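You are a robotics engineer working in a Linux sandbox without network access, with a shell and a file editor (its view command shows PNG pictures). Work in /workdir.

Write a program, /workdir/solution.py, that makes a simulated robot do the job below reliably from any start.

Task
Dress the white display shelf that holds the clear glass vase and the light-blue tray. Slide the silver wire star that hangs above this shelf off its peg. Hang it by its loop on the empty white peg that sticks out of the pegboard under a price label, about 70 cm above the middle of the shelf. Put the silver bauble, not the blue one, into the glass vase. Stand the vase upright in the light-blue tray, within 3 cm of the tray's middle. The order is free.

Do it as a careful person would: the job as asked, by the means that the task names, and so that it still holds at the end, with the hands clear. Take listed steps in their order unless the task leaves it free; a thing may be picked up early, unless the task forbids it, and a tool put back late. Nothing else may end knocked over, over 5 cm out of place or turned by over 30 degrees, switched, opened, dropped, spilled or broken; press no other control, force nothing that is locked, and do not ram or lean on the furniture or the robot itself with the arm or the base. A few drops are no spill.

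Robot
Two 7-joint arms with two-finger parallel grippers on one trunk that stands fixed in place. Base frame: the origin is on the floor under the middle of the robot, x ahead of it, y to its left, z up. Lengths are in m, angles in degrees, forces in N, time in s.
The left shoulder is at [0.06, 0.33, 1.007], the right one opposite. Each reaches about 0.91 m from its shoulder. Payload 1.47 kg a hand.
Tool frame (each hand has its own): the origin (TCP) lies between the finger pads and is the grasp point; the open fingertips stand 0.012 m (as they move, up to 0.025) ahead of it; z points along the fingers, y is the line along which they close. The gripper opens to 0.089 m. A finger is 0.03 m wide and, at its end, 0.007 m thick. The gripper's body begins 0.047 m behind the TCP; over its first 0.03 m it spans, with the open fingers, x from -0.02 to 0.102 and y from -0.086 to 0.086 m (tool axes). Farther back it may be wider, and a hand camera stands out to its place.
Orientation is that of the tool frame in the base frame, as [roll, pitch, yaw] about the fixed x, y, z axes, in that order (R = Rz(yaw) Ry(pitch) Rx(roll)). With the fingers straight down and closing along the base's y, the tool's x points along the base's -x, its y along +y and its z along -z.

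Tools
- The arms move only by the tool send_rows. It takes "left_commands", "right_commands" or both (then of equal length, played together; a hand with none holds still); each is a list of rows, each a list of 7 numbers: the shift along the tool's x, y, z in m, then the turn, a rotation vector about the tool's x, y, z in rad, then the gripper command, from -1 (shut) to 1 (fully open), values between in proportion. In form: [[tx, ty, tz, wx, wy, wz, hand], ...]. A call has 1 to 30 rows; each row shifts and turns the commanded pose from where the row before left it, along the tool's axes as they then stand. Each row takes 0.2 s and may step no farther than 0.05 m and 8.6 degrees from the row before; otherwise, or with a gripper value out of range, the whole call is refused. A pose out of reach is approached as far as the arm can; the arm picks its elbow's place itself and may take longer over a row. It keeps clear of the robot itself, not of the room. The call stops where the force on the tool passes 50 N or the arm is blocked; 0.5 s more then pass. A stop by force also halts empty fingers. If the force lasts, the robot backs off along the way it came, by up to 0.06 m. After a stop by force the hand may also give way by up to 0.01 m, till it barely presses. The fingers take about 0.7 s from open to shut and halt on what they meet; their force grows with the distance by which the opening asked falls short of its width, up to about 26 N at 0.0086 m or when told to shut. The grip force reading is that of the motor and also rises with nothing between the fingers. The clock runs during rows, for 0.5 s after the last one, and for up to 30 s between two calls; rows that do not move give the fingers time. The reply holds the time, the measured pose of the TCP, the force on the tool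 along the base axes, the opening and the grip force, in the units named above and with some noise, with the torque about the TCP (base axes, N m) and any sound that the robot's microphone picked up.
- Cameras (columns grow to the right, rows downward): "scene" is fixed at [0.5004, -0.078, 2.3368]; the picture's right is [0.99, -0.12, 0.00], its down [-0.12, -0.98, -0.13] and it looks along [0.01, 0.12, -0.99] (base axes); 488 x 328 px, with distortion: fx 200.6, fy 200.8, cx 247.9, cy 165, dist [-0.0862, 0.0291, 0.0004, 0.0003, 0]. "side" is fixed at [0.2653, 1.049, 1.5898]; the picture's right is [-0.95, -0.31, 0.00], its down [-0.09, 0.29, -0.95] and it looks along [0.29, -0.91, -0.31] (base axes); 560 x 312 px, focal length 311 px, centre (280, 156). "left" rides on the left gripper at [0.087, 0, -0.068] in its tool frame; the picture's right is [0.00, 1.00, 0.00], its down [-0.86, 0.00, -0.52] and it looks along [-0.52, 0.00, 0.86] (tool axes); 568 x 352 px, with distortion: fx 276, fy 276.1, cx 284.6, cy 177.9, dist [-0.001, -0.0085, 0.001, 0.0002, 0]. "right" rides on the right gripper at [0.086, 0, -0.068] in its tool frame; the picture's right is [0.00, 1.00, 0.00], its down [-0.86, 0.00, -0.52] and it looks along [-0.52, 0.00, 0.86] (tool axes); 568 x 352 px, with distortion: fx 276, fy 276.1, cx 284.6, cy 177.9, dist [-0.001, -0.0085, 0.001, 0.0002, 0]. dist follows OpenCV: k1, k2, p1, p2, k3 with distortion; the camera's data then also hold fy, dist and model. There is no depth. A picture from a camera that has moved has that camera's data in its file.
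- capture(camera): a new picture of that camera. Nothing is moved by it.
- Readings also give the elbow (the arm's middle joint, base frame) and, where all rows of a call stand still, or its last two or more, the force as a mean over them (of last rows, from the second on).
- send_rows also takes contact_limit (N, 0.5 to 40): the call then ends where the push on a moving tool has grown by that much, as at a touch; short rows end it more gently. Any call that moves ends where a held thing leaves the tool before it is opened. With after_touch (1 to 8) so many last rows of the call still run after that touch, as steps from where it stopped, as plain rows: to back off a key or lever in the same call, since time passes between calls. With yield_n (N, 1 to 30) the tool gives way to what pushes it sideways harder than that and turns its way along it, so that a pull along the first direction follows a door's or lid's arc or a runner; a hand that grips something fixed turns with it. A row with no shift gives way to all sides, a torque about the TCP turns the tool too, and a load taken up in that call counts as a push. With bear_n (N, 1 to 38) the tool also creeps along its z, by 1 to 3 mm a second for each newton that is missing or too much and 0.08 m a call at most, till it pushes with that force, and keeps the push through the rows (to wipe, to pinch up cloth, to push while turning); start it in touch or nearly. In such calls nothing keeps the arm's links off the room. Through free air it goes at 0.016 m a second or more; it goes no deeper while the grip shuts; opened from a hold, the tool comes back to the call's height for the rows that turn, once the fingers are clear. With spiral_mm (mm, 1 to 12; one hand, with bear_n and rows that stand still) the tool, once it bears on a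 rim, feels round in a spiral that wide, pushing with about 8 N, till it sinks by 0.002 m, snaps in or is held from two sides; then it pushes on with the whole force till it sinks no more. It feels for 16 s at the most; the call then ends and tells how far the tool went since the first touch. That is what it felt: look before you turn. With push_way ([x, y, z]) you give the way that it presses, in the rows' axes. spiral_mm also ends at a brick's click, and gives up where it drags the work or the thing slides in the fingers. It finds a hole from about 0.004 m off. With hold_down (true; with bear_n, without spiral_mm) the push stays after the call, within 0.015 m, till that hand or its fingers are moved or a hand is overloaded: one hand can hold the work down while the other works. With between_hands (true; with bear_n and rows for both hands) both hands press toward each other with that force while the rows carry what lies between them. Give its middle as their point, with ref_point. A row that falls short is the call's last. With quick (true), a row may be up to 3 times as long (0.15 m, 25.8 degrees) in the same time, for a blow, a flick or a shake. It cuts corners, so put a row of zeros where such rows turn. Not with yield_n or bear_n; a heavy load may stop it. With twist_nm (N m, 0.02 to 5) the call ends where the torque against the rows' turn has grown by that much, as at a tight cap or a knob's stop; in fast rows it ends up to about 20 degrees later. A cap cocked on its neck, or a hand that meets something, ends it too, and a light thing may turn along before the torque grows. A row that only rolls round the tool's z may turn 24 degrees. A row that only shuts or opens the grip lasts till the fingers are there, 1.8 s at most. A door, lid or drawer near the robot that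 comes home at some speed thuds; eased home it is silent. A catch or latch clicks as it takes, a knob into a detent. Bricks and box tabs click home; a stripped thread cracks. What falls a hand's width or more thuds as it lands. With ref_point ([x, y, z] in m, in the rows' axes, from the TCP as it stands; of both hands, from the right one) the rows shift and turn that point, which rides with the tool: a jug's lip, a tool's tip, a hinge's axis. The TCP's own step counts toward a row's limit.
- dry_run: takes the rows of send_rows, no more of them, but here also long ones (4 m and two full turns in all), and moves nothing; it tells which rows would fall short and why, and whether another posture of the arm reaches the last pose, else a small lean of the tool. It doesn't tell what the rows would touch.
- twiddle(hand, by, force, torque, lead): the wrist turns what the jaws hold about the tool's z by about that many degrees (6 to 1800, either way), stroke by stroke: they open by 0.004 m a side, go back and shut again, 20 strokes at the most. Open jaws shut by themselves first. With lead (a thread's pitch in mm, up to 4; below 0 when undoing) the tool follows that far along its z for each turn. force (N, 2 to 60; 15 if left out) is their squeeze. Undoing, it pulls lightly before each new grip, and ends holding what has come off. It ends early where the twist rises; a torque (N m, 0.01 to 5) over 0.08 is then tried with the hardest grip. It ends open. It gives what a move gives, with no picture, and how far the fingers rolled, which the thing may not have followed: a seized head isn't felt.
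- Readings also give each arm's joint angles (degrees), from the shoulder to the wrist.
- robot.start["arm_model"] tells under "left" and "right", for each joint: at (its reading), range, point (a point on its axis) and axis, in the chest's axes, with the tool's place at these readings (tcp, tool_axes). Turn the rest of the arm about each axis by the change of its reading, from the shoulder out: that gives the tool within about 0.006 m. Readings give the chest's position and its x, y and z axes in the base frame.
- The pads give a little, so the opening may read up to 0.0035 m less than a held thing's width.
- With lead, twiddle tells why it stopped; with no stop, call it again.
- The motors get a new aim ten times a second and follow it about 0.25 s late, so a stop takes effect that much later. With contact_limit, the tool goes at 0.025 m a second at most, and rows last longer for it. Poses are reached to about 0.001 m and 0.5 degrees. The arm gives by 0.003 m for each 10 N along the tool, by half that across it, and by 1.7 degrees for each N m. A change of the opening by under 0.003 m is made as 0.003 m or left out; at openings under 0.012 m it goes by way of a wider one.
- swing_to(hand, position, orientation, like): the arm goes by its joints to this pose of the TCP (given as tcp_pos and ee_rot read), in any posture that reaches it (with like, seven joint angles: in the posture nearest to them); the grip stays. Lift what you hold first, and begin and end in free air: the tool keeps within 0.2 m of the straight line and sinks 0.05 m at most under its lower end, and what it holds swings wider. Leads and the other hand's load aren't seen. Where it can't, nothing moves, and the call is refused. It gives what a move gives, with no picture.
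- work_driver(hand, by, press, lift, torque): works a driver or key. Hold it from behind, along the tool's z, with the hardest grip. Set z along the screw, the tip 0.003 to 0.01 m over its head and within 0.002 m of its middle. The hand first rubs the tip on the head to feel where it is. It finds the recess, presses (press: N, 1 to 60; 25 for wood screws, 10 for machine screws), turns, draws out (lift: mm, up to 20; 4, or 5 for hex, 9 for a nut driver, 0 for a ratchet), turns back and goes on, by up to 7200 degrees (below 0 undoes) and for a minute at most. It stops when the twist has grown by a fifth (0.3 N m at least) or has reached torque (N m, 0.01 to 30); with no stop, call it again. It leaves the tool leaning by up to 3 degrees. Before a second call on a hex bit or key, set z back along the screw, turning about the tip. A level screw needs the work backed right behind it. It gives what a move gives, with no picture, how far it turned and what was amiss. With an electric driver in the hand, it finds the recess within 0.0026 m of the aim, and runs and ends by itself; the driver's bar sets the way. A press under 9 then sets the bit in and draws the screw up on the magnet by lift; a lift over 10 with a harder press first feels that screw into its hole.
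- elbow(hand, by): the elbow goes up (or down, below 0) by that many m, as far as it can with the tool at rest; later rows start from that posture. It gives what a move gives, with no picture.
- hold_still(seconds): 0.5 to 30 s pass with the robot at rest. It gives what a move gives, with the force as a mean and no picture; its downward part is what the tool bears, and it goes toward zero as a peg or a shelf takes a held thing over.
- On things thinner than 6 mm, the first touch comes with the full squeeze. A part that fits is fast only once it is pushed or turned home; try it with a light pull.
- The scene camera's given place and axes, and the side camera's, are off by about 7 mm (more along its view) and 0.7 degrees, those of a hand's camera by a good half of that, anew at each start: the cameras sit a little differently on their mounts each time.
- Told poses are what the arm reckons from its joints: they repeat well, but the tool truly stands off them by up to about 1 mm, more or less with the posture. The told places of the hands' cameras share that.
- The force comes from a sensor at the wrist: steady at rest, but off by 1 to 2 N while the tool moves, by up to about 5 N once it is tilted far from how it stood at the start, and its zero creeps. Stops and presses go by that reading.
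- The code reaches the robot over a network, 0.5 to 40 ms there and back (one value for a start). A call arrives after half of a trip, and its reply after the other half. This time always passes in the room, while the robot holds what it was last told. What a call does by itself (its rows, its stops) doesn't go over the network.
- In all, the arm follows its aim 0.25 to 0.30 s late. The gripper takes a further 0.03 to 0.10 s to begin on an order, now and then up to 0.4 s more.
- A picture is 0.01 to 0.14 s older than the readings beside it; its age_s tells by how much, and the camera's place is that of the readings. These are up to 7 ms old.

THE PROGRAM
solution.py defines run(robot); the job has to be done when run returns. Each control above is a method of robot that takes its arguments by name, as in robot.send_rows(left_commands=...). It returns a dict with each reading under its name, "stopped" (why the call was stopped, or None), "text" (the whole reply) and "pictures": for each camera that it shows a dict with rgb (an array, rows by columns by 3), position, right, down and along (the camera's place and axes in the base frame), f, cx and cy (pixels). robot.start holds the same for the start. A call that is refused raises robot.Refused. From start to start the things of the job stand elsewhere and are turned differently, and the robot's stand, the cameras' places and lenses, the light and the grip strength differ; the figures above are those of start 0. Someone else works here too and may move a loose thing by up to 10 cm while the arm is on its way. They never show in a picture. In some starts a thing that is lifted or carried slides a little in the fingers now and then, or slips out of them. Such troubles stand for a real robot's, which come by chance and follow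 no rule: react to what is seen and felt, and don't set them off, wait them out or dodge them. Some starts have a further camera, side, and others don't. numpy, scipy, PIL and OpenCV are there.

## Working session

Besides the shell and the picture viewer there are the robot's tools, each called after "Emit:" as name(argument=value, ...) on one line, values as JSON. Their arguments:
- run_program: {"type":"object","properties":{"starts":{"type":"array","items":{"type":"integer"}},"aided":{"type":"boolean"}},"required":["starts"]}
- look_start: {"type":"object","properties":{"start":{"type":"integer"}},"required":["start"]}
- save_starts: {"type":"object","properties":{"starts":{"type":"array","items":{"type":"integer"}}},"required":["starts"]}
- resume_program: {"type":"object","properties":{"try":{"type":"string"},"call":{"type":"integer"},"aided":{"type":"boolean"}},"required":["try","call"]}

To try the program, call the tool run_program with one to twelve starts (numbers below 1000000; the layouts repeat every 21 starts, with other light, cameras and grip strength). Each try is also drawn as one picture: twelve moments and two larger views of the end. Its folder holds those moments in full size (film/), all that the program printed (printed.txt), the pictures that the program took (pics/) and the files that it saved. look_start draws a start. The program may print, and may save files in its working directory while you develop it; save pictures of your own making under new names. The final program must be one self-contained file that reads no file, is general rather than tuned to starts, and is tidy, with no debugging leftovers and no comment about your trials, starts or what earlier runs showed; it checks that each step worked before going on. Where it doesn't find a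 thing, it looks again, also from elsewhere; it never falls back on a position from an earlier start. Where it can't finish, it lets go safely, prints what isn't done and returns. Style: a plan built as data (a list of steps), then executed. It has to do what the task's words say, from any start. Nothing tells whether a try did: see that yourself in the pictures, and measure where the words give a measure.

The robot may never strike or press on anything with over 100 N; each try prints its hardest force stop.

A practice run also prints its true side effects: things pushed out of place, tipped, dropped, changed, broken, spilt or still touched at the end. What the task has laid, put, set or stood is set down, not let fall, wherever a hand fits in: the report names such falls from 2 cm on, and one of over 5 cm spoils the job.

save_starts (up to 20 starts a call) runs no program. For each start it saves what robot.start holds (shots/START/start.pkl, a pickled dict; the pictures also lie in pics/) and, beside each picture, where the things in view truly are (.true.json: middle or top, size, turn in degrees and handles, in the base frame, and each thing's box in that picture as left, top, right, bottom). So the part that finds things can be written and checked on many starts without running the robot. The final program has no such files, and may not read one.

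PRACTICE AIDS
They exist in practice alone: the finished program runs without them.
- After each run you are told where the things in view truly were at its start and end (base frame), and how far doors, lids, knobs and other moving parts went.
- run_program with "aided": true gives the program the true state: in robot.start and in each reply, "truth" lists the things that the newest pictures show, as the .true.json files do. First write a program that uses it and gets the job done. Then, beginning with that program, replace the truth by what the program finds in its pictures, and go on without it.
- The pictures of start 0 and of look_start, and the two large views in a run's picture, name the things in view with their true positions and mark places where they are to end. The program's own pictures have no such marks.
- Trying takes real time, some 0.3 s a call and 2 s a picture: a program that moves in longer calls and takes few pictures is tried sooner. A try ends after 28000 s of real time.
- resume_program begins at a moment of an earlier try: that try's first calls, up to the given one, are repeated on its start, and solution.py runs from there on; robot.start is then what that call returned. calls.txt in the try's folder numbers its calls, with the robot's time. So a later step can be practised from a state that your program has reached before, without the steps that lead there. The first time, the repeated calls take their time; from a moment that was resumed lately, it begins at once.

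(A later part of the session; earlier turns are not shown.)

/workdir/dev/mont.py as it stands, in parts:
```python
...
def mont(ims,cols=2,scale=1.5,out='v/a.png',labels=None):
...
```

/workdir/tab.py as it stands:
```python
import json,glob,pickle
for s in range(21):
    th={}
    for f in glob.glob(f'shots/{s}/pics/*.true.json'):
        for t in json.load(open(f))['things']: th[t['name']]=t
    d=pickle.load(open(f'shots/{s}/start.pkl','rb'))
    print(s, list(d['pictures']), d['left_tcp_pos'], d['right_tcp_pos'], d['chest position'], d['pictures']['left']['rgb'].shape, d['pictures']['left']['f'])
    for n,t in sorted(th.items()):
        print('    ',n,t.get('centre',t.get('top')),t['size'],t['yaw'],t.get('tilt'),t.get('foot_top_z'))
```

```bash
cd /workdir; cat dev/vis0.py; cat dev/t1.py; cat dev/mont.py; python3 tab.py; cat shots/0/pics/*scene*.true.json | head -c 5000
```

```text
import numpy as np, cv2, pickle
from scipy.spatial.transform import Rotation as Rot
from scipy.optimize import least_squares
from scipy import ndimage as ndi
PITCH=0.0254
class View:
    def __init__(s,p,mount=None):
        s.rgb=np.asarray(p['rgb']); s.gray=s.rgb.astype(np.float32).mean(2); s.h,s.w=s.gray.shape
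        s.f=np.array([p['f'],p.get('fy',p['f'])]); s.c=np.array([p['cx'],p['cy']]); s.k=np.array(p.get('dist',np.zeros(5)),float)
        s.R0=Rot.from_matrix(np.column_stack([p['right'],p['down'],p['along']])).as_matrix(); s.t0=np.array(p['position'],float)
        s.cam=p.get('cam'); s.set_mount(np.zeros(6) if mount is None else mount)
    def set_mount(s,m):
        s.R=s.R0@Rot.from_rotvec(m[3:]).as_matrix(); s.t=s.t0+s.R0@m[:3]
    def bend(s,n):
        k1,k2,p1,p2,k3=s.k; x,y=n[...,0],n[...,1]; r=np.minimum(x*x+y*y,2.5); g=1+r*(k1+r*(k2+r*k3))
        return np.stack([x*g+2*p1*x*y+p2*(r+2*x*x),y*g+p1*(r+2*y*y)+2*p2*x*y],-1)
    def project(s,P):
        c=(np.asarray(P)-s.t)@s.R
        return s.bend(c[...,:2]/np.maximum(c[...,2:],1e-3))*s.f+s.c
    def rays(s,uv):
        d=(np.asarray(uv,float)-s.c)/s.f; n=d.copy()
        for _ in range(5): n+=d-s.bend(n)
        return np.concatenate([n,np.ones(n.shape[:-1]+(1,))],-1)@s.R.T
    def on_plane(s,uv,axis,val):
        r=s.rays(uv); return s.t+r*((val-s.t[axis])/r[...,axis])[...,None]
def dots(v):
    g=cv2.GaussianBlur(v.gray,(0,0),0.7)
    bg=cv2.morphologyEx(g,cv2.MORPH_CLOSE,cv2.getStructuringElement(cv2.MORPH_ELLIPSE,(13,13)))
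    d=1-g/np.maximum(bg,30)
    lab,n=ndi.label(d>0.33); idx=np.arange(1,n+1)
    area=ndi.sum(d>0,lab,idx); w=np.clip(d-0.25,0,None)
    c=np.array(ndi.center_of_mass(w,lab,idx)).reshape(-1,2)[:,::-1]
    box=np.array([[o[1].stop-o[1].start,o[0].stop-o[0].start] for o in ndi.find_objects(lab)]).reshape(-1,2)
    ok=(area>=3)&(box.max(1)<=13)&(area>0.5*box.prod(1))&(box.max(1)<=2.2*box.min(1))&(c>6).all(1)&(c<[v.w-7,v.h-7]).all(1)
    return c[ok]
def off_board(v,X):
    uu,vv=np.meshgrid(np.arange(v.w),np.arange(v.h)); P=v.on_plane(np.dstack([uu,vv]),0,X)
    g=cv2.GaussianBlur(v.gray,(0,0),0.6); L=[]
    for a,b in [(1,0),(-1,0),(0,1),(0,-1),(1,1),(-1,-1),(1,-1),(-1,1),(2,1),(-2,-1),(1,-2),(-1,2)]:
        m=v.project(P+np.array([0,a,b])*PITCH).astype(np.float32)
        L.append(cv2.remap(g,m[...,0],m[...,1],cv2.INTER_CUBIC,borderMode=cv2.BORDER_REPLICATE))
    bg=np.median(L,0)
    return g-bg,bg
import sys; sys.path.insert(0,'/workdir/dev')
from vis0 import *
np.set_printoptions(precision=4,suppress=True,linewidth=200)
sh=pickle.load(open('runs/004_start0/shots.pkl','rb'))+pickle.load(open('runs/003_start0/shots.pkl','rb'))
M={}
for cam in ['left','right']:
  vs=[View(p) for p in sh if p['cam']==cam]
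  use=[]
  for v in vs:
    v.d=dots(v); best=[]
    Xs=np.arange(0.6,1.0,0.001)
    for X in Xs:
        P=v.on_plane(v.d,0,X); ok=(P[:,2]>0.78)&(np.linalg.norm(P-v.t,axis=1)<0.75)&(v.rays(v.d)[:,0]>0)
        e=np.exp(2j*np.pi*P[ok,1:]/PITCH).sum(0); best.append((np.abs(e).sum()/2,X,ok.sum(),*(np.angle(e)/2/np.pi*PITCH)))
    b=max(best); print(np.array(b))
    if b[0]>40: use.append(v); v.b=b
  x=np.r_[np.zeros(6),0.8,0,0,0,0,0,PITCH,PITCH]
  x[6]=np.median([v.b[1] for v in use]); x[7:9]=np.angle(sum(np.exp(2j*np.pi*np.array(v.b[3:])/PITCH) for v in use))/2/np.pi*PITCH
  # per view indices
  for v in use:
    P=v.on_plane(v.d,0,v.b[1]); k=(P[:,1:]-v.b[3:])/PITCH; ok=(np.abs(k-np.round(k))<0.25).all(1)&(P[:,2]>0.78)&(np.linalg.norm(P-v.t,axis=1)<0.75)
    P2=v.on_plane(v.d[ok],0,x[6]); off=np.round(np.median((P2[:,1:]-x[7:9])/PITCH-np.round(k[ok]),axis=0))
    v.ij=np.round(k[ok])+off; v.uv=v.d[ok]
  def res(x):
    o=[]
    for v in use:
        v.set_mount(x[:6]); P=np.c_[np.full(len(v.ij),x[6]),v.ij*x[12:14]+x[7:9]]
        c=np.array([0.8,0,1.3]); P=(P-c)@Rot.from_rotvec(x[9:12]).as_matrix().T+c
        o.append((v.project(P)-v.uv).ravel())
    return o
  r=least_squares(lambda x:np.concatenate(res(x)),x,loss='cauchy',f_scale=0.5,x_scale=0.001); x=r.x
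  print(cam,x[:3]*1000,np.degrees(x[3:6]),x[6:9],np.degrees(x[9:12]),x[12:]*1000)
  for o in res(x): o=o.reshape(-1,2); print(len(o),np.median(o,0),np.median(np.abs(o),0))
  M[cam]=x[:6]
pickle.dump(M,open('dev/mount0.pkl','wb'))
import sys,pickle,cv2,numpy as np
def mont(ims,cols=2,scale=1.5,out='v/a.png',labels=None):
    o=[]
    for i,im in enumerate(ims):
        if im.ndim==2: im=np.dstack([im]*3)
        im=cv2.resize(np.ascontiguousarray(im[...,::-1]),None,fx=scale,fy=scale,interpolation=cv2.INTER_CUBIC)
        cv2.putText(im,str(i if labels is None else labels[i]),(5,22),0,0.7,(0,0,255),2); o.append(im)
    H=max(i.shape[0] for i in o);W=max(i.shape[1] for i in o)
    o=[cv2.copyMakeBorder(i,0,H-i.shape[0],0,W-i.shape[1],0) for i in o]
    while len(o)%cols: o.append(np.zeros_like(o[0]))
    cv2.imwrite('/workdir/'+out,np.vstack([np.hstack(o[i:i+cols]) for i in range(0,len(o),cols)]))
if __name__=='__main__':
    sh=pickle.load(open(sys.argv[1]+'/shots.pkl','rb')); idx=eval(sys.argv[2]) if sys.argv[2]!='all' else range(len(sh))
    mont([sh[i]['rgb'] for i in idx],int(sys.argv[3]),float(sys.argv[4]),sys.argv[5] if len(sys.argv)>5 else 'v/a.png',labels=[f"{i} {sh[i]['name']}" for i in idx])
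0 ['scene', 'right', 'left', 'side'] [0.3269, 0.3295, 1.2294] [0.3271, -0.33, 1.2294] [0.0, -0.0002, 1.0067] (352, 568, 3) 276.0
     faceted glass vase [0.557, -0.455, 0.904] [0.152, 0.132, 0.289] 169.0 0 [0.76, 1.049]
     picture peg [0.69, -0.011, 1.458] [0.04, 0.22] -90.0 None None
     round bauble [0.59, 0.142, 0.797] [0.06, 0.06, 0.075] 109.0 0 [0.76, 0.835]
     vase [0.557, -0.455, 0.772] [0.071, 0.071] 169.0 None None
     weighing tray floor [0.599, -0.022, 0.762] [0.164, 0.134] 7.0 None None
     wire star [0.596, 0.384, 1.275] [0.394, 0.066, 0.44] -90.0 1 [1.052, 1.498]
1 ['scene', 'right', 'left', 'side'] [0.327, 0.3302, 1.2294] [0.327, -0.3299, 1.2296] [-0.0, -0.0001, 1.0068] (352, 568, 3) 276.0
     faceted glass vase [0.601, -0.467, 0.904] [0.152, 0.132, 0.289] -91.0 0 [0.76, 1.049]
     picture peg [0.69, -0.061, 1.458] [0.04, 0.22] -90.0 None None
     round bauble [0.669, -0.094, 0.797] [0.06, 0.06, 0.075] 9.0 0 [0.76, 0.835]
     vase [0.601, -0.467, 0.772] [0.071, 0.071] -91.0 None None
     weighing tray floor [0.684, -0.247, 0.762] [0.164, 0.134] -162.0 None None
     wire star [0.596, 0.334, 1.275] [0.394, 0.066, 0.44] -90.0 1 [1.052, 1.498]
2 ['scene', 'right', 'left', 'side'] [0.3206, 0.6342, 1.2297] [0.3271, -0.33, 1.2291] [0.0, 0.0001, 1.007] (352, 568, 3) 276.0
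     faceted glass vase [0.705, -0.325, 0.904] [0.152, 0.132, 0.289] 46.0 0 [0.76, 1.049]
     picture peg [0.69, 0.089, 1.458] [0.04, 0.22] -90.0 None None
     round bauble [0.751, 0.205, 0.797] [0.06, 0.06, 0.075] -16.0 0 [0.76, 0.835]
     small glitter penguin [0.624, -0.563, 1.138] [0.15, 0.131, 0.252] -60.0 0 [1.012, 1.264]
     vase [0.705, -0.325, 0.772] [0.071, 0.071] 46.0 None None
     weighing tray floor [0.654, -0.109, 0.762] [0.164, 0.134] 92.0 None None
     wire star [0.596, 0.484, 1.275] [0.394, 0.066, 0.44] -90.0 1 [1.052, 1.498]
3 ['scene', 'right', 'left', 'side'] [0.3266, 0.3304, 1.229] [0.3269, -0.3302, 1.2294] [0.0, 0.0, 1.007] (352, 568, 3) 276.0
     faceted glass vase [0.554, -0.375, 0.904] [0.152, 0.132, 0.289] 71.0 0 [0.76, 1.049]
     picture peg [0.69, -0.011, 1.458] [0.04, 0.22] -90.0 None None
     round bauble [0.682, 0.332, 0.797] [0.06, 0.06, 0.075] 168.0 0 [0.76, 0.835]
     vase [0.554, -0.375, 0.772] [0.071, 0.071] 71.0 None None
     weighing tray floor [0.547, -0.097, 0.762] [0.164, 0.134] -176.0 None None
     wire star [0.596, 0.384, 1.275] [0.394, 0.066, 0.44] -90.0 1 [1.052, 1.498]
4 ['scene', 'right', 'left', 'side'] [0.2929, 0.6551, 1.2296] [0.3271, -0.3303, 1.2297] [0.0, 0.0002, 1.007] (352, 568, 3) 276.0
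     faceted glass vase [0.558, -0.318, 0.904] [0.152, 0.132, 0.289] 177.0 0 [0.76, 1.049]
     picture peg [0.59, 0.139, 1.458] [0.04, 0.22] -90.0 None None
     round bauble [0.622, 0.054, 0.797] [0.06, 0.06, 0.075] 144.0 0 [0.76, 0.835]
     small glitter penguin [0.591, -0.664, 1.138] [0.15, 0.131, 0.252] -80.0 0 [1.012, 1.264]
     vase [0.558, -0.318, 0.772] [0.071, 0.071] 177.0 None None
     weighing tray floor [0.486, 0.087, 0.762] [0.164, 0.134] 91.0 None None
     wire star [0.496, 0.534, 1.275] [0.394, 0.066, 0.44] -90.0 1 [1.052, 1.498]
5 ['scene', 'right', 'left', 'side'] [0.3299, 0.6264, 1.2288] [0.3275, -0.3302, 1.2291] [0.0, 0.0, 1.0071] (352, 568, 3) 276.0
     faceted glass vase [0.63, -0.321, 0.904] [0.152, 0.132, 0.289] -42.0 0 [0.76, 1.049]
     picture peg [0.69, 0.089, 1.458] [0.04, 0.22] -90.0 None None
     round bauble [0.73, -0.132, 0.797] [0.06, 0.06, 0.075] 44.0 0 [0.76, 0.835]
     small glitter penguin [0.624, -0.563, 1.138] [0.15, 0.131, 0.252] -60.0 0 [1.012, 1.264]
     vase [0.63, -0.321, 0.772] [0.071, 0.071] -42.0 None None
     weighing tray floor [0.586, 0.034, 0.762] [0.164, 0.134] -35.0 None None
     wire star [0.596, 0.484, 1.275] [0.394, 0.066, 0.44] -90.0 1 [1.052, 1.498]
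6 ['scene', 'right', 'left', 'side'] [0.3498, 0.6066, 1.2297] [0.3269, -0.3301, 1.2289] [0.0, 0.0, 1.0071] (352, 568, 3) 276.0
     faceted glass vase [0.499, -0.36, 0.904] [0.152, 0.132, 0.289] 63.0 0 [0.76, 1.049]
     picture peg [0.64, 0.039, 1.458] [0.04, 0.22] -90.0 None None
     round bauble [0.703, -0.096, 0.797] [0.06, 0.06, 0.075] -4.0 0 [0.76, 0.835]
     small glitter penguin [0.574, -0.613, 1.138] [0.15, 0.131, 0.252] -60.0 0 [1.012, 1.264]
     vase [0.499, -0.36, 0.772] [0.071, 0.071] 63.0 None None
     weighing tray floor [0.531, -0.08, 0.762] [0.164, 0.134] -30.0 None None
     wire star [0.546, 0.434, 1.275] [0.394, 0.066, 0.44] -90.0 1 [1.052, 1.498]
7 ['scene', 'right', 'left', 'side'] [0.3065, 0.646, 1.2294] [0.327, -0.3294, 1.2291] [-0.0001, -0.0, 1.0068] (352, 568, 3) 276.0
     faceted glass vase [0.554, -0.289, 0.904] [0.152, 0.132, 0.289] -102.0 0 [0.76, 1.049]
     picture peg [0.64, 0.039, 1.458] [0.04, 0.22] -90.0 None None
     round bauble [0.61, 0.271, 0.797] [0.06, 0.06, 0.075] 80.0 0 [0.76, 0.835]
     small glitter penguin [0.574, -0.613, 1.138] [0.15, 0.131, 0.252] -60.0 0 [1.012, 1.264]
     vase [0.554, -0.289, 0.772] [0.071, 0.071] -102.0 None None
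     weighing tray floor [0.503, 0.068, 0.762] [0.164, 0.134] 173.0 None None
     wire star [0.546, 0.434, 1.275] [0.394, 0.066, 0.44] -90.0 1 [1.052, 1.498]
8 ['scene', 'right', 'left', 'side'] [0.3615, 0.5933, 1.2295] [0.3269, -0.3301, 1.2293] [0.0, -0.0001, 1.007] (352, 568, 3) 276.0
     faceted glass vase [0.487, -0.388, 0.904] [0.152, 0.132, 0.289] -177.0 0 [0.76, 1.049]
     picture peg [0.59, 0.039, 1.458] [0.04, 0.22] -90.0 None None
     round bauble [0.625, -0.092, 0.797] [0.06, 0.06, 0.075] 63.0 0 [0.76, 0.835]
     small glitter penguin [0.524, -0.613, 1.138] [0.15, 0.131, 0.252] -60.0 0 [1.012, 1.264]
     vase [0.487, -0.388, 0.772] [0.071, 0.071] -177.0 None None
     weighing tray floor [0.469, -0.212, 0.762] [0.164, 0.134] -90.0 None None
     wire star [0.496, 0.434, 1.275] [0.394, 0.066, 0.44] -90.0 1 [1.052, 1.498]
9 ['scene', 'right', 'left', 'side'] [0.327, 0.3301, 1.2295] [0.3268, -0.3304, 1.2297] [-0.0, 0.0001, 1.007] (352, 568, 3) 276.0
     faceted glass vase [0.554, -0.375, 0.904] [0.152, 0.132, 0.289] -179.0 0 [0.76, 1.049]
     picture peg [0.64, -0.011, 1.458] [0.04, 0.22] -90.0 None None
     round bauble [0.541, 0.05, 0.797] [0.06, 0.06, 0.075] 19.0 0 [0.76, 0.835]
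     small glitter penguin [0.574, -0.663, 1.138] [0.15, 0.131, 0.252] -60.0 0 [1.012, 1.264]
     vase [0.554, -0.375, 0.772] [0.071, 0.071] -179.0 None None
     weighing tray floor [0.5, -0.147, 0.762] [0.164, 0.134] 173.0 None None
     wire star [0.546, 0.384, 1.275] [0.394, 0.066, 0.44] -90.0 1 [1.052, 1.498]
10 ['scene', 'right', 'left', 'side'] [0.3264, 0.3303, 1.2299] [0.3269, -0.3297, 1.2293] [0.0, -0.0, 1.007] (352, 568, 3) 276.0
     faceted glass vase [0.462, -0.501, 0.904] [0.152, 0.132, 0.289] -68.0 0 [0.76, 1.049]
     picture peg [0.59, -0.061, 1.458] [0.04, 0.22] -90.0 None None
     round bauble [0.56, -0.113, 0.797] [0.06, 0.06, 0.075] 85.0 0 [0.76, 0.835]
     small glitter penguin [0.524, -0.713, 1.138] [0.15, 0.131, 0.252] -60.0 0 [1.012, 1.264]
     vase [0.462, -0.501, 0.772] [0.071, 0.071] -68.0 None None
     weighing tray floor [0.605, -0.295, 0.762] [0.164, 0.134] 2.0 None None
     wire star [0.496, 0.334, 1.275] [0.394, 0.066, 0.44] -90.0 1 [1.052, 1.498]
11 ['scene', 'right', 'left', 'side'] [0.3271, 0.3305, 1.2295] [0.3264, -0.3303, 1.2294] [0.0001, -0.0001, 1.0071] (352, 568, 3) 276.0
     faceted glass vase [0.583, -0.378, 0.904] [0.152, 0.132, 0.289] 87.0 0 [0.76, 1.049]
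     picture peg [0.64, -0.011, 1.458] [0.04, 0.22] -90.0 None None
     round bauble [0.558, 0.118, 0.797] [0.06, 0.06, 0.075] 50.0 0 [0.76, 0.835]
     small glitter penguin [0.574, -0.663, 1.138] [0.15, 0.131, 0.252] -60.0 0 [1.012, 1.264]
     vase [0.583, -0.378, 0.772] [0.071, 0.071] 87.0 None None
     weighing tray floor [0.568, -0.051, 0.762] [0.164, 0.134] 178.0 None None
     wire star [0.546, 0.384, 1.275] [0.394, 0.066, 0.44] -90.0 1 [1.052, 1.498]
12 ['scene', 'right', 'left', 'side'] [0.3269, 0.3306, 1.2295] [0.3274, -0.3298, 1.2299] [0.0002, 0.0, 1.007] (352, 568, 3) 276.0
     faceted glass vase [0.766, -0.384, 0.904] [0.152, 0.132, 0.289] -26.0 0 [0.76, 1.049]
     picture peg [0.79, 0.039, 1.458] [0.04, 0.22] -90.0 None None
     round bauble [0.752, 0.138, 0.797] [0.06, 0.06, 0.075] -128.0 0 [0.76, 0.835]
     vase [0.766, -0.384, 0.772] [0.071, 0.071] -26.0 None None
     weighing tray floor [0.735, -0.178, 0.762] [0.164, 0.134] -156.0 None None
     wire star [0.696, 0.434, 1.275] [0.394, 0.066, 0.44] -90.0 1 [1.052, 1.498]
13 ['scene', 'right', 'left', 'side'] [0.3273, 0.3299, 1.2294] [0.3267, -0.3297, 1.2301] [0.0, -0.0001, 1.0072] (352, 568, 3) 276.0
     faceted glass vase [0.61, -0.091, 0.904] [0.152, 0.132, 0.289] -180.0 0 [0.76, 1.049]
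     picture peg [0.69, 0.039, 1.458] [0.04, 0.22] -90.0 None None
     round bauble [0.645, 0.263, 0.797] [0.06, 0.06, 0.075] 40.0 0 [0.76, 0.835]
     small glitter penguin [0.624, -0.613, 1.138] [0.15, 0.131, 0.252] -60.0 0 [1.012, 1.264]
     vase [0.61, -0.091, 0.772] [0.071, 0.071] -180.0 None None
     weighing tray floor [0.618, 0.111, 0.762] [0.164, 0.134] 7.0 None None
     wire star [0.596, 0.434, 1.275] [0.394, 0.066, 0.44] -90.0 1 [1.052, 1.498]
14 ['scene', 'right', 'left', 'side'] [0.3117, 0.6425, 1.229] [0.3274, -0.329, 1.2294] [0.0001, 0.0, 1.007] (352, 568, 3) 276.0
     faceted glass vase [0.608, -0.351, 0.904] [0.152, 0.132, 0.289] 44.0 0 [0.76, 1.049]
     picture peg [0.64, 0.089, 1.458] [0.04, 0.22] -90.0 None None
     round bauble [0.682, 0.043, 0.797] [0.06, 0.06, 0.075] -91.0 0 [0.76, 0.835]
     small glitter penguin [0.574, -0.563, 1.138] [0.15, 0.131, 0.252] -60.0 0 [1.012, 1.264]
     vase [0.608, -0.351, 0.772] [0.071, 0.071] 44.0 None None
     weighing tray floor [0.514, 0.177, 0.762] [0.164, 0.134] 180.0 None None
     wire star [0.546, 0.484, 1.275] [0.394, 0.066, 0.44] -90.0 1 [1.052, 1.498]
15 ['scene', 'right', 'left', 'side'] [0.3274, 0.3308, 1.2296] [0.3273, -0.3299, 1.2287] [0.0, 0.0002, 1.007] (352, 568, 3) 276.0
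     faceted glass vase [0.581, -0.467, 0.904] [0.152, 0.132, 0.289] 87.0 0 [0.76, 1.049]
     picture peg [0.64, -0.011, 1.458] [0.04, 0.22] -90.0 None None
     round bauble [0.627, -0.069, 0.797] [0.06, 0.06, 0.075] -54.0 0 [0.76, 0.835]
     small glitter penguin [0.574, -0.663, 1.138] [0.15, 0.131, 0.252] -60.0 0 [1.012, 1.264]
     vase [0.581, -0.467, 0.772] [0.071, 0.071] 87.0 None None
     weighing tray floor [0.582, -0.267, 0.762] [0.164, 0.134] 155.0 None None
     wire star [0.546, 0.384, 1.275] [0.394, 0.066, 0.44] -90.0 1 [1.052, 1.498]
16 ['scene', 'right', 'left', 'side'] [0.3269, 0.3307, 1.2295] [0.327, -0.3305, 1.2296] [0.0, -0.0001, 1.0071] (352, 568, 3) 276.0
     faceted glass vase [0.769, -0.248, 0.904] [0.152, 0.132, 0.289] 99.0 0 [0.76, 1.049]
     picture peg [0.74, 0.039, 1.458] [0.04, 0.22] -90.0 None None
     round bauble [0.72, 0.152, 0.797] [0.06, 0.06, 0.075] -23.0 0 [0.76, 0.835]
     vase [0.769, -0.248, 0.772] [0.071, 0.071] 99.0 None None
     weighing tray floor [0.738, -0.038, 0.762] [0.164, 0.134] -44.0 None None
     wire star [0.646, 0.434, 1.275] [0.394, 0.066, 0.44] -90.0 1 [1.052, 1.498]
17 ['scene', 'right', 'left', 'side'] [0.327, 0.3302, 1.2297] [0.3271, -0.3298, 1.2302] [0.0, -0.0, 1.0072] (352, 568, 3) 276.0
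     faceted glass vase [0.648, -0.402, 0.904] [0.152, 0.132, 0.289] -17.0 0 [0.76, 1.049]
     picture peg [0.69, 0.039, 1.458] [0.04, 0.22] -90.0 None None
     round bauble [0.637, 0.029, 0.797] [0.06, 0.06, 0.075] 119.0 0 [0.76, 0.835]
     small glitter penguin [0.624, -0.613, 1.138] [0.15, 0.131, 0.252] -60.0 0 [1.012, 1.264]
     vase [0.648, -0.402, 0.772] [0.071, 0.071] -17.0 None None
     weighing tray floor [0.633, -0.163, 0.762] [0.164, 0.134] -20.0 None None
     wire star [0.596, 0.434, 1.275] [0.394, 0.066, 0.44] -90.0 1 [1.052, 1.498]
18 ['scene', 'right', 'left', 'side'] [0.2993, 0.6513, 1.2295] [0.327, -0.3299, 1.2292] [-0.0001, -0.0001, 1.0068] (352, 568, 3) 276.0
     faceted glass vase [0.669, -0.243, 0.904] [0.152, 0.132, 0.289] 28.0 0 [0.76, 1.049]
     picture peg [0.64, 0.039, 1.458] [0.04, 0.22] -90.0 None None
     round bauble [0.618, 0.357, 0.797] [0.06, 0.06, 0.075] -148.0 0 [0.76, 0.835]
     small glitter penguin [0.574, -0.613, 1.138] [0.15, 0.131, 0.252] -60.0 0 [1.012, 1.264]
     vase [0.669, -0.243, 0.772] [0.071, 0.071] 28.0 None None
     weighing tray floor [0.521, 0.041, 0.762] [0.164, 0.134] -179.0 None None
     wire star [0.546, 0.434, 1.275] [0.394, 0.066, 0.44] -90.0 1 [1.052, 1.498]
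19 ['scene', 'right', 'left', 'side'] [0.3273, 0.33, 1.2295] [0.327, -0.3299, 1.2294] [0.0001, -0.0001, 1.007] (352, 568, 3) 276.0
     faceted glass vase [0.57, -0.448, 0.904] [0.152, 0.132, 0.289] -162.0 0 [0.76, 1.049]
     picture peg [0.64, -0.011, 1.458] [0.04, 0.22] -90.0 None None
     round bauble [0.625, 0.031, 0.797] [0.06, 0.06, 0.075] 6.0 0 [0.76, 0.835]
     small glitter penguin [0.574, -0.663, 1.138] [0.15, 0.131, 0.252] -60.0 0 [1.012, 1.264]
     vase [0.57, -0.448, 0.772] [0.071, 0.071] -162.0 None None
     weighing tray floor [0.577, -0.171, 0.762] [0.164, 0.134] -65.0 None None
     wire star [0.546, 0.384, 1.275] [0.394, 0.066, 0.44] -90.0 1 [1.052, 1.498]
20 ['scene', 'right', 'left', 'side'] [0.3086, 0.6438, 1.2292] [0.3271, -0.3301, 1.229] [-0.0, -0.0001, 1.0072] (352, 568, 3) 276.0
     faceted glass vase [0.568, -0.269, 0.904] [0.152, 0.132, 0.289] 145.0 0 [0.76, 1.049]
     picture peg [0.69, 0.089, 1.458] [0.04, 0.22] -90.0 None None
     round bauble [0.755, 0.162, 0.797] [0.06, 0.06, 0.075] -51.0 0 [0.76, 0.835]
     small glitter penguin [0.624, -0.563, 1.138] [0.15, 0.131, 0.252] -60.0 0 [1.012, 1.264]
     vase [0.568, -0.269, 0.772] [0.071, 0.071] 145.0 None None
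     weighing tray floor [0.575, -0.024, 0.762] [0.164, 0.134] 85.0 None None
     wire star [0.596, 0.484, 1.275] [0.394, 0.066, 0.44] -90.0 1 [1.052, 1.498]
{"time_s": 0.0, "things": [{"name": "wire star", "centre": [0.596, 0.384, 1.275], "size": [0.394, 0.066, 0.44], "yaw": -90.0, "tilt": 1, "foot_top_z": [1.052, 1.498], "box": [252, 73, 263, 140]}, {"name": "picture peg", "top": [0.69, -0.011, 1.458], "size": [0.04, 0.22], "yaw": -90.0, "box": [263, 164, 317, 175]}, {"name": "round bauble", "centre": [0.59, 0.142, 0.797], "size": [0.06, 0.06, 0.075], "yaw": 109.0, "tilt": 0, "foot_top_z": [0.76, 0.835], "box": [254, 157, 262, 165]}, {"name": "vase", "top": [0.557, -0.455, 0.772], "size": [0.071, 0.071], "yaw": 169.0}, {"name": "faceted glass vase", "centre": [0.557, -0.455, 0.904], "size": [0.152, 0.132, 0.289], "yaw": 169.0, "tilt": 0, "foot_top_z": [0.76, 1.049], "box": [253, 232, 275, 257]}, {"name": "weighing tray floor", "top": [0.599, -0.022, 0.762], "size": [0.164, 0.134], "yaw": 7.0}]}
```

```bash
cd /workdir; python3 - <<'E'
import pickle,sys
sys.path.insert(0,'dev')
from mont import mont
st=pickle.load(open('shots/0/start.pkl','rb'))
print(st.keys())
print(st['arm_model']['right'])
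mont([st['pictures'][c]['rgb'] for c in st['pictures']],2,1.6)
for r in ('003','004','005','006','007'):
    sh=pickle.load(open(f'runs/{r}_start0/shots.pkl','rb')); print(r,[(i,s['cam'][0],s['name']) for i,s in enumerate(sh)])
E
```

```text
dict_keys(['stopped', 'text', 'clock', 'left_tcp_pos', 'left_ee_rot', 'left_force', 'left_ft_torque', 'left_gripper_width', 'left_grasp_force', 'left_joint angles', 'left_elbow', 'right_tcp_pos', 'right_ee_rot', 'right_force', 'right_ft_torque', 'right_gripper_width', 'right_grasp_force', 'right_joint angles', 'right_elbow', 'chest position', 'chest axes', 'pictures', 'arm_model'])
{'at': [60.36, -40.16, -28.48, 99.17, -20.05, 115.99, -151.23], 'range': [[-175.0, 175.0], [-116.0, 118.0], [-175.0, 175.0], [-3.0, 181.0], [-175.0, 175.0], [-95.0, 178.0], [-175.0, 175.0]], 'point': [[0.06, -0.33, 0.0], [0.06, -0.33, 0.0], [-0.0335, -0.4943, 0.2239], [0.0057, -0.476, 0.2537], [0.2604, -0.3663, 0.4691], [0.2604, -0.3663, 0.4691], [0.327, -0.3298, 0.3721]], 'axis': [[0.0, 0.0, 1.0], [-0.8692, 0.4945, 0.0], [-0.3189, -0.5606, 0.7642], [-0.5838, 0.7514, 0.3075], [0.7879, 0.433, 0.4379], [-0.4813, 0.8766, -0.0007], [0.0, -0.0008, -1.0]], 'slides': [False, False, False, False, False, False, False], 'tcp': [0.327, -0.3299, 0.2223], 'tool_axes': [[-1.0, 0.0, 0.0], [0.0, 1.0, -0.0008], [0.0, -0.0008, -1.0]]}
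003 [(0, 'l', ''), (1, 'l', ''), (2, 'l', ''), (3, 's', ''), (4, 'l', ''), (5, 'l', ''), (6, 'l', ''), (7, 'l', ''), (8, 'r', ''), (9, 'r', ''), (10, 'r', ''), (11, 'r', '')]
004 [(0, 'l', ''), (1, 'l', ''), (2, 'l', ''), (3, 'l', ''), (4, 'l', ''), (5, 'l', ''), (6, 'l', ''), (7, 'l', ''), (8, 'l', ''), (9, 'l', ''), (10, 'l', ''), (11, 'l', ''), (12, 'l', ''), (13, 'l', ''), (14, 'l', ''), (15, 'r', ''), (16, 's', ''), (17, 'r', ''), (18, 'r', ''), (19, 'r', ''), (20, 'r', ''), (21, 'r', ''), (22, 'r', ''), (23, 'r', ''), (24, 'r', ''), (25, 'r', ''), (26, 'r', ''), (27, 'r', ''), (28, 'r', ''), (29, 'r', '')]
005 [(0, 'r', 'pre'), (1, 'r', 'in'), (2, 'r', 'shut'), (3, 'r', 'up'), (4, 's', ''), (5, 'r', 'over'), (6, 'l', ''), (7, 'l', 'pre'), (8, 'l', 'in'), (9, 'l', 'shut'), (10, 'l', 'over'), (11, 'l', 'low'), (12, 's', ''), (13, 'l', 'done'), (14, 'l', '')]
006 [(0, 'r', ''), (1, 'r', 'in'), (2, 'r', 'shut'), (3, 'r', 'over'), (4, 'r', 'low'), (5, 'r', 'done'), (6, 'r', ''), (7, 'l', 'pre'), (8, 'l', 'in1'), (9, 'l', 'in2'), (10, 'l', 'shut'), (11, 'l', 'up'), (12, 's', ''), (13, 'l', 'off'), (14, 's', ''), (15, 's', ''), (16, 's', ''), (17, 'l', 'end')]
007 [(0, 'l', 'pre'), (1, 'r', 'obs'), (2, 'l', 'in0'), (3, 'l', 'in1'), (4, 'l', 'in2'), (5, 'l', 'shut'), (6, 'l', 'up'), (7, 's', ''), (8, 'l', 'off'), (9, 's', ''), (10, 'r', 'before'), (11, 'l', 'before'), (12, 'r', 'tip'), (13, 'r', 'on'), (14, 'l', 'end'), (15, 'r', 'end')]
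```

View /workdir/v/a.png

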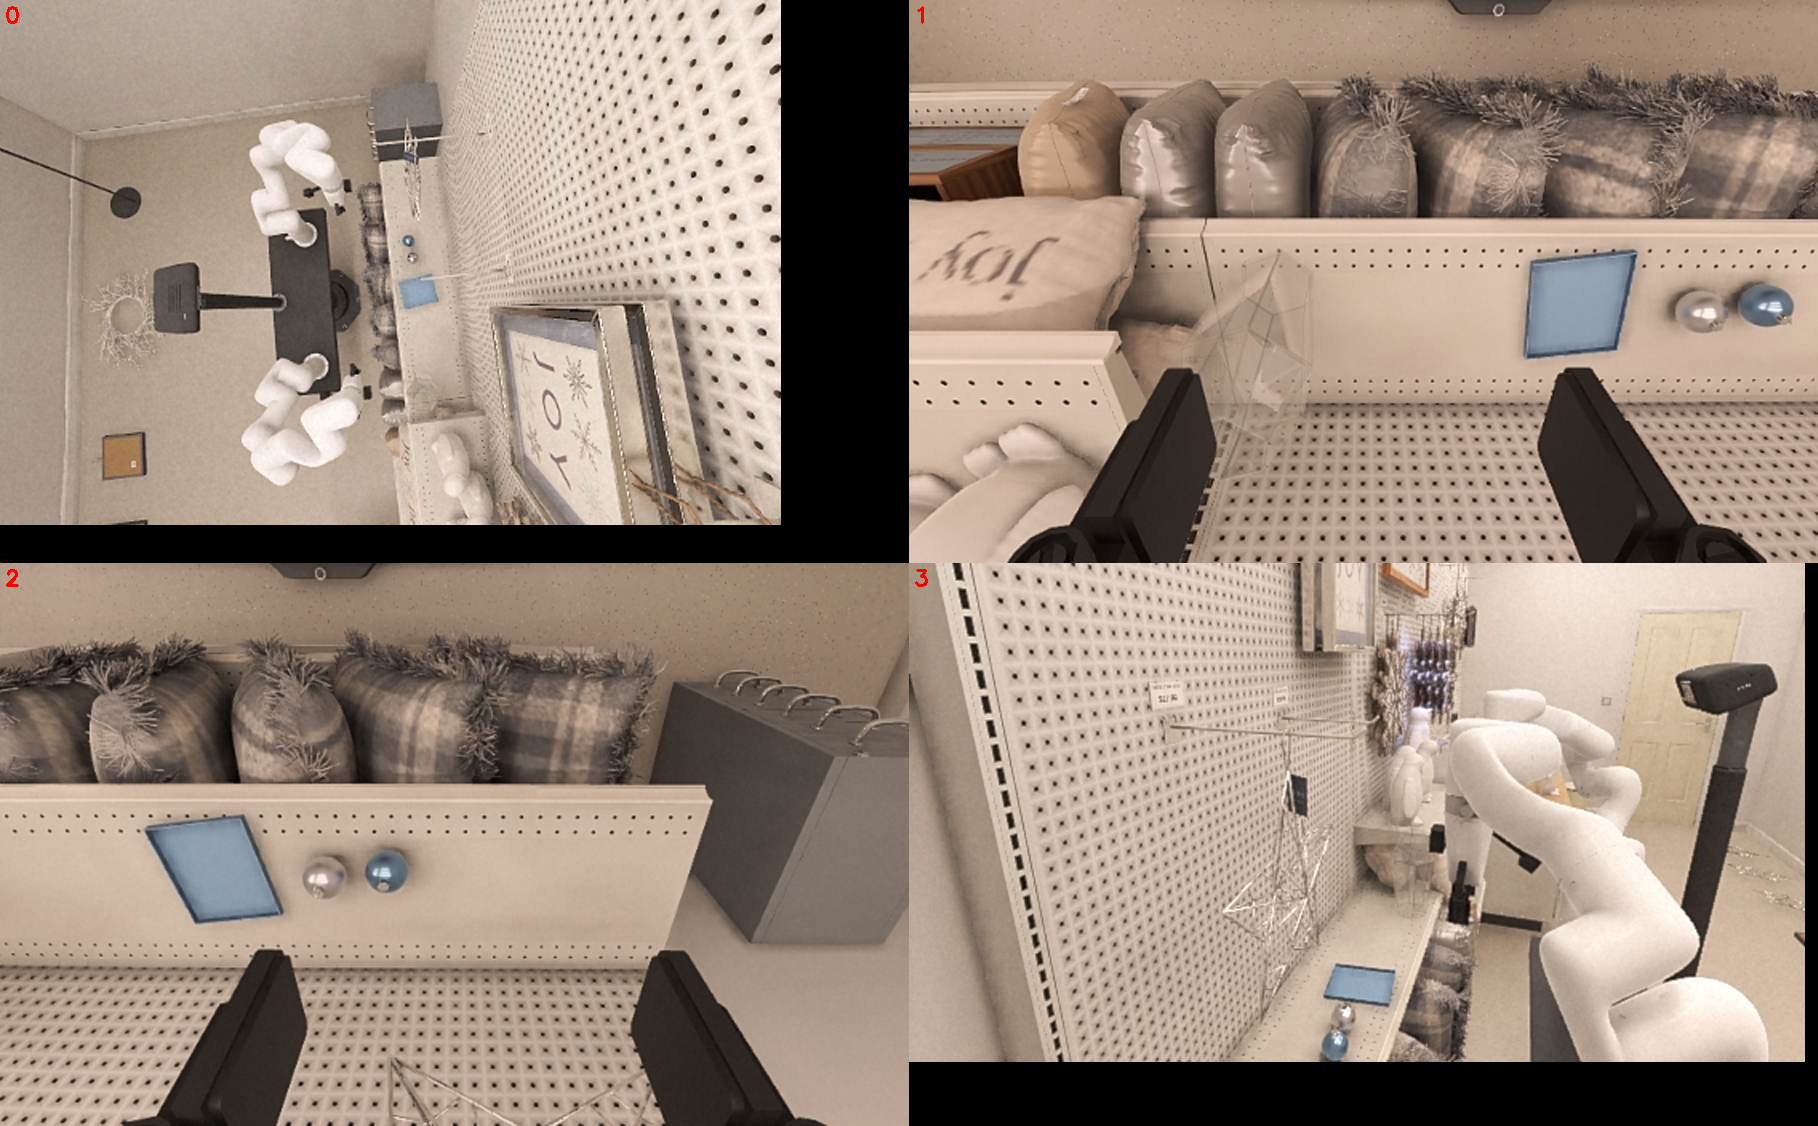

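```bash
cd /workdir; python3 - <<'E'
import pickle,sys,cv2,numpy as np
sys.path.insert(0,'dev')
from mont import mont
a=pickle.load(open('runs/003_start0/shots.pkl','rb')); b=pickle.load(open('runs/005_start0/shots.pkl','rb'));c=pickle.load(open('runs/006_start0/shots.pkl','rb'))
ims=[a[9],a[10],a[11],b[0],b[5],c[6]]
for p in ims: print(np.round(p['position'],3),np.round(p['along'],2))
mont([p['rgb'] for p in ims],3,1.15)
E
```

```text
[ 0.471 -0.441  1.218] [ 0.51 -0.   -0.86]
[ 0.505 -0.441  1.235] [ 0.3  -0.01 -0.95]
[ 0.3   -0.399  1.1  ] [ 0.78 -0.17 -0.6 ]
[ 0.577 -0.54   1.181] [ 0.09  0.58 -0.81]
[ 0.642 -0.098  1.136] [ 0.09  0.58 -0.81]
[ 0.504 -0.35   1.224] [ 0.25 -0.6  -0.76]
```

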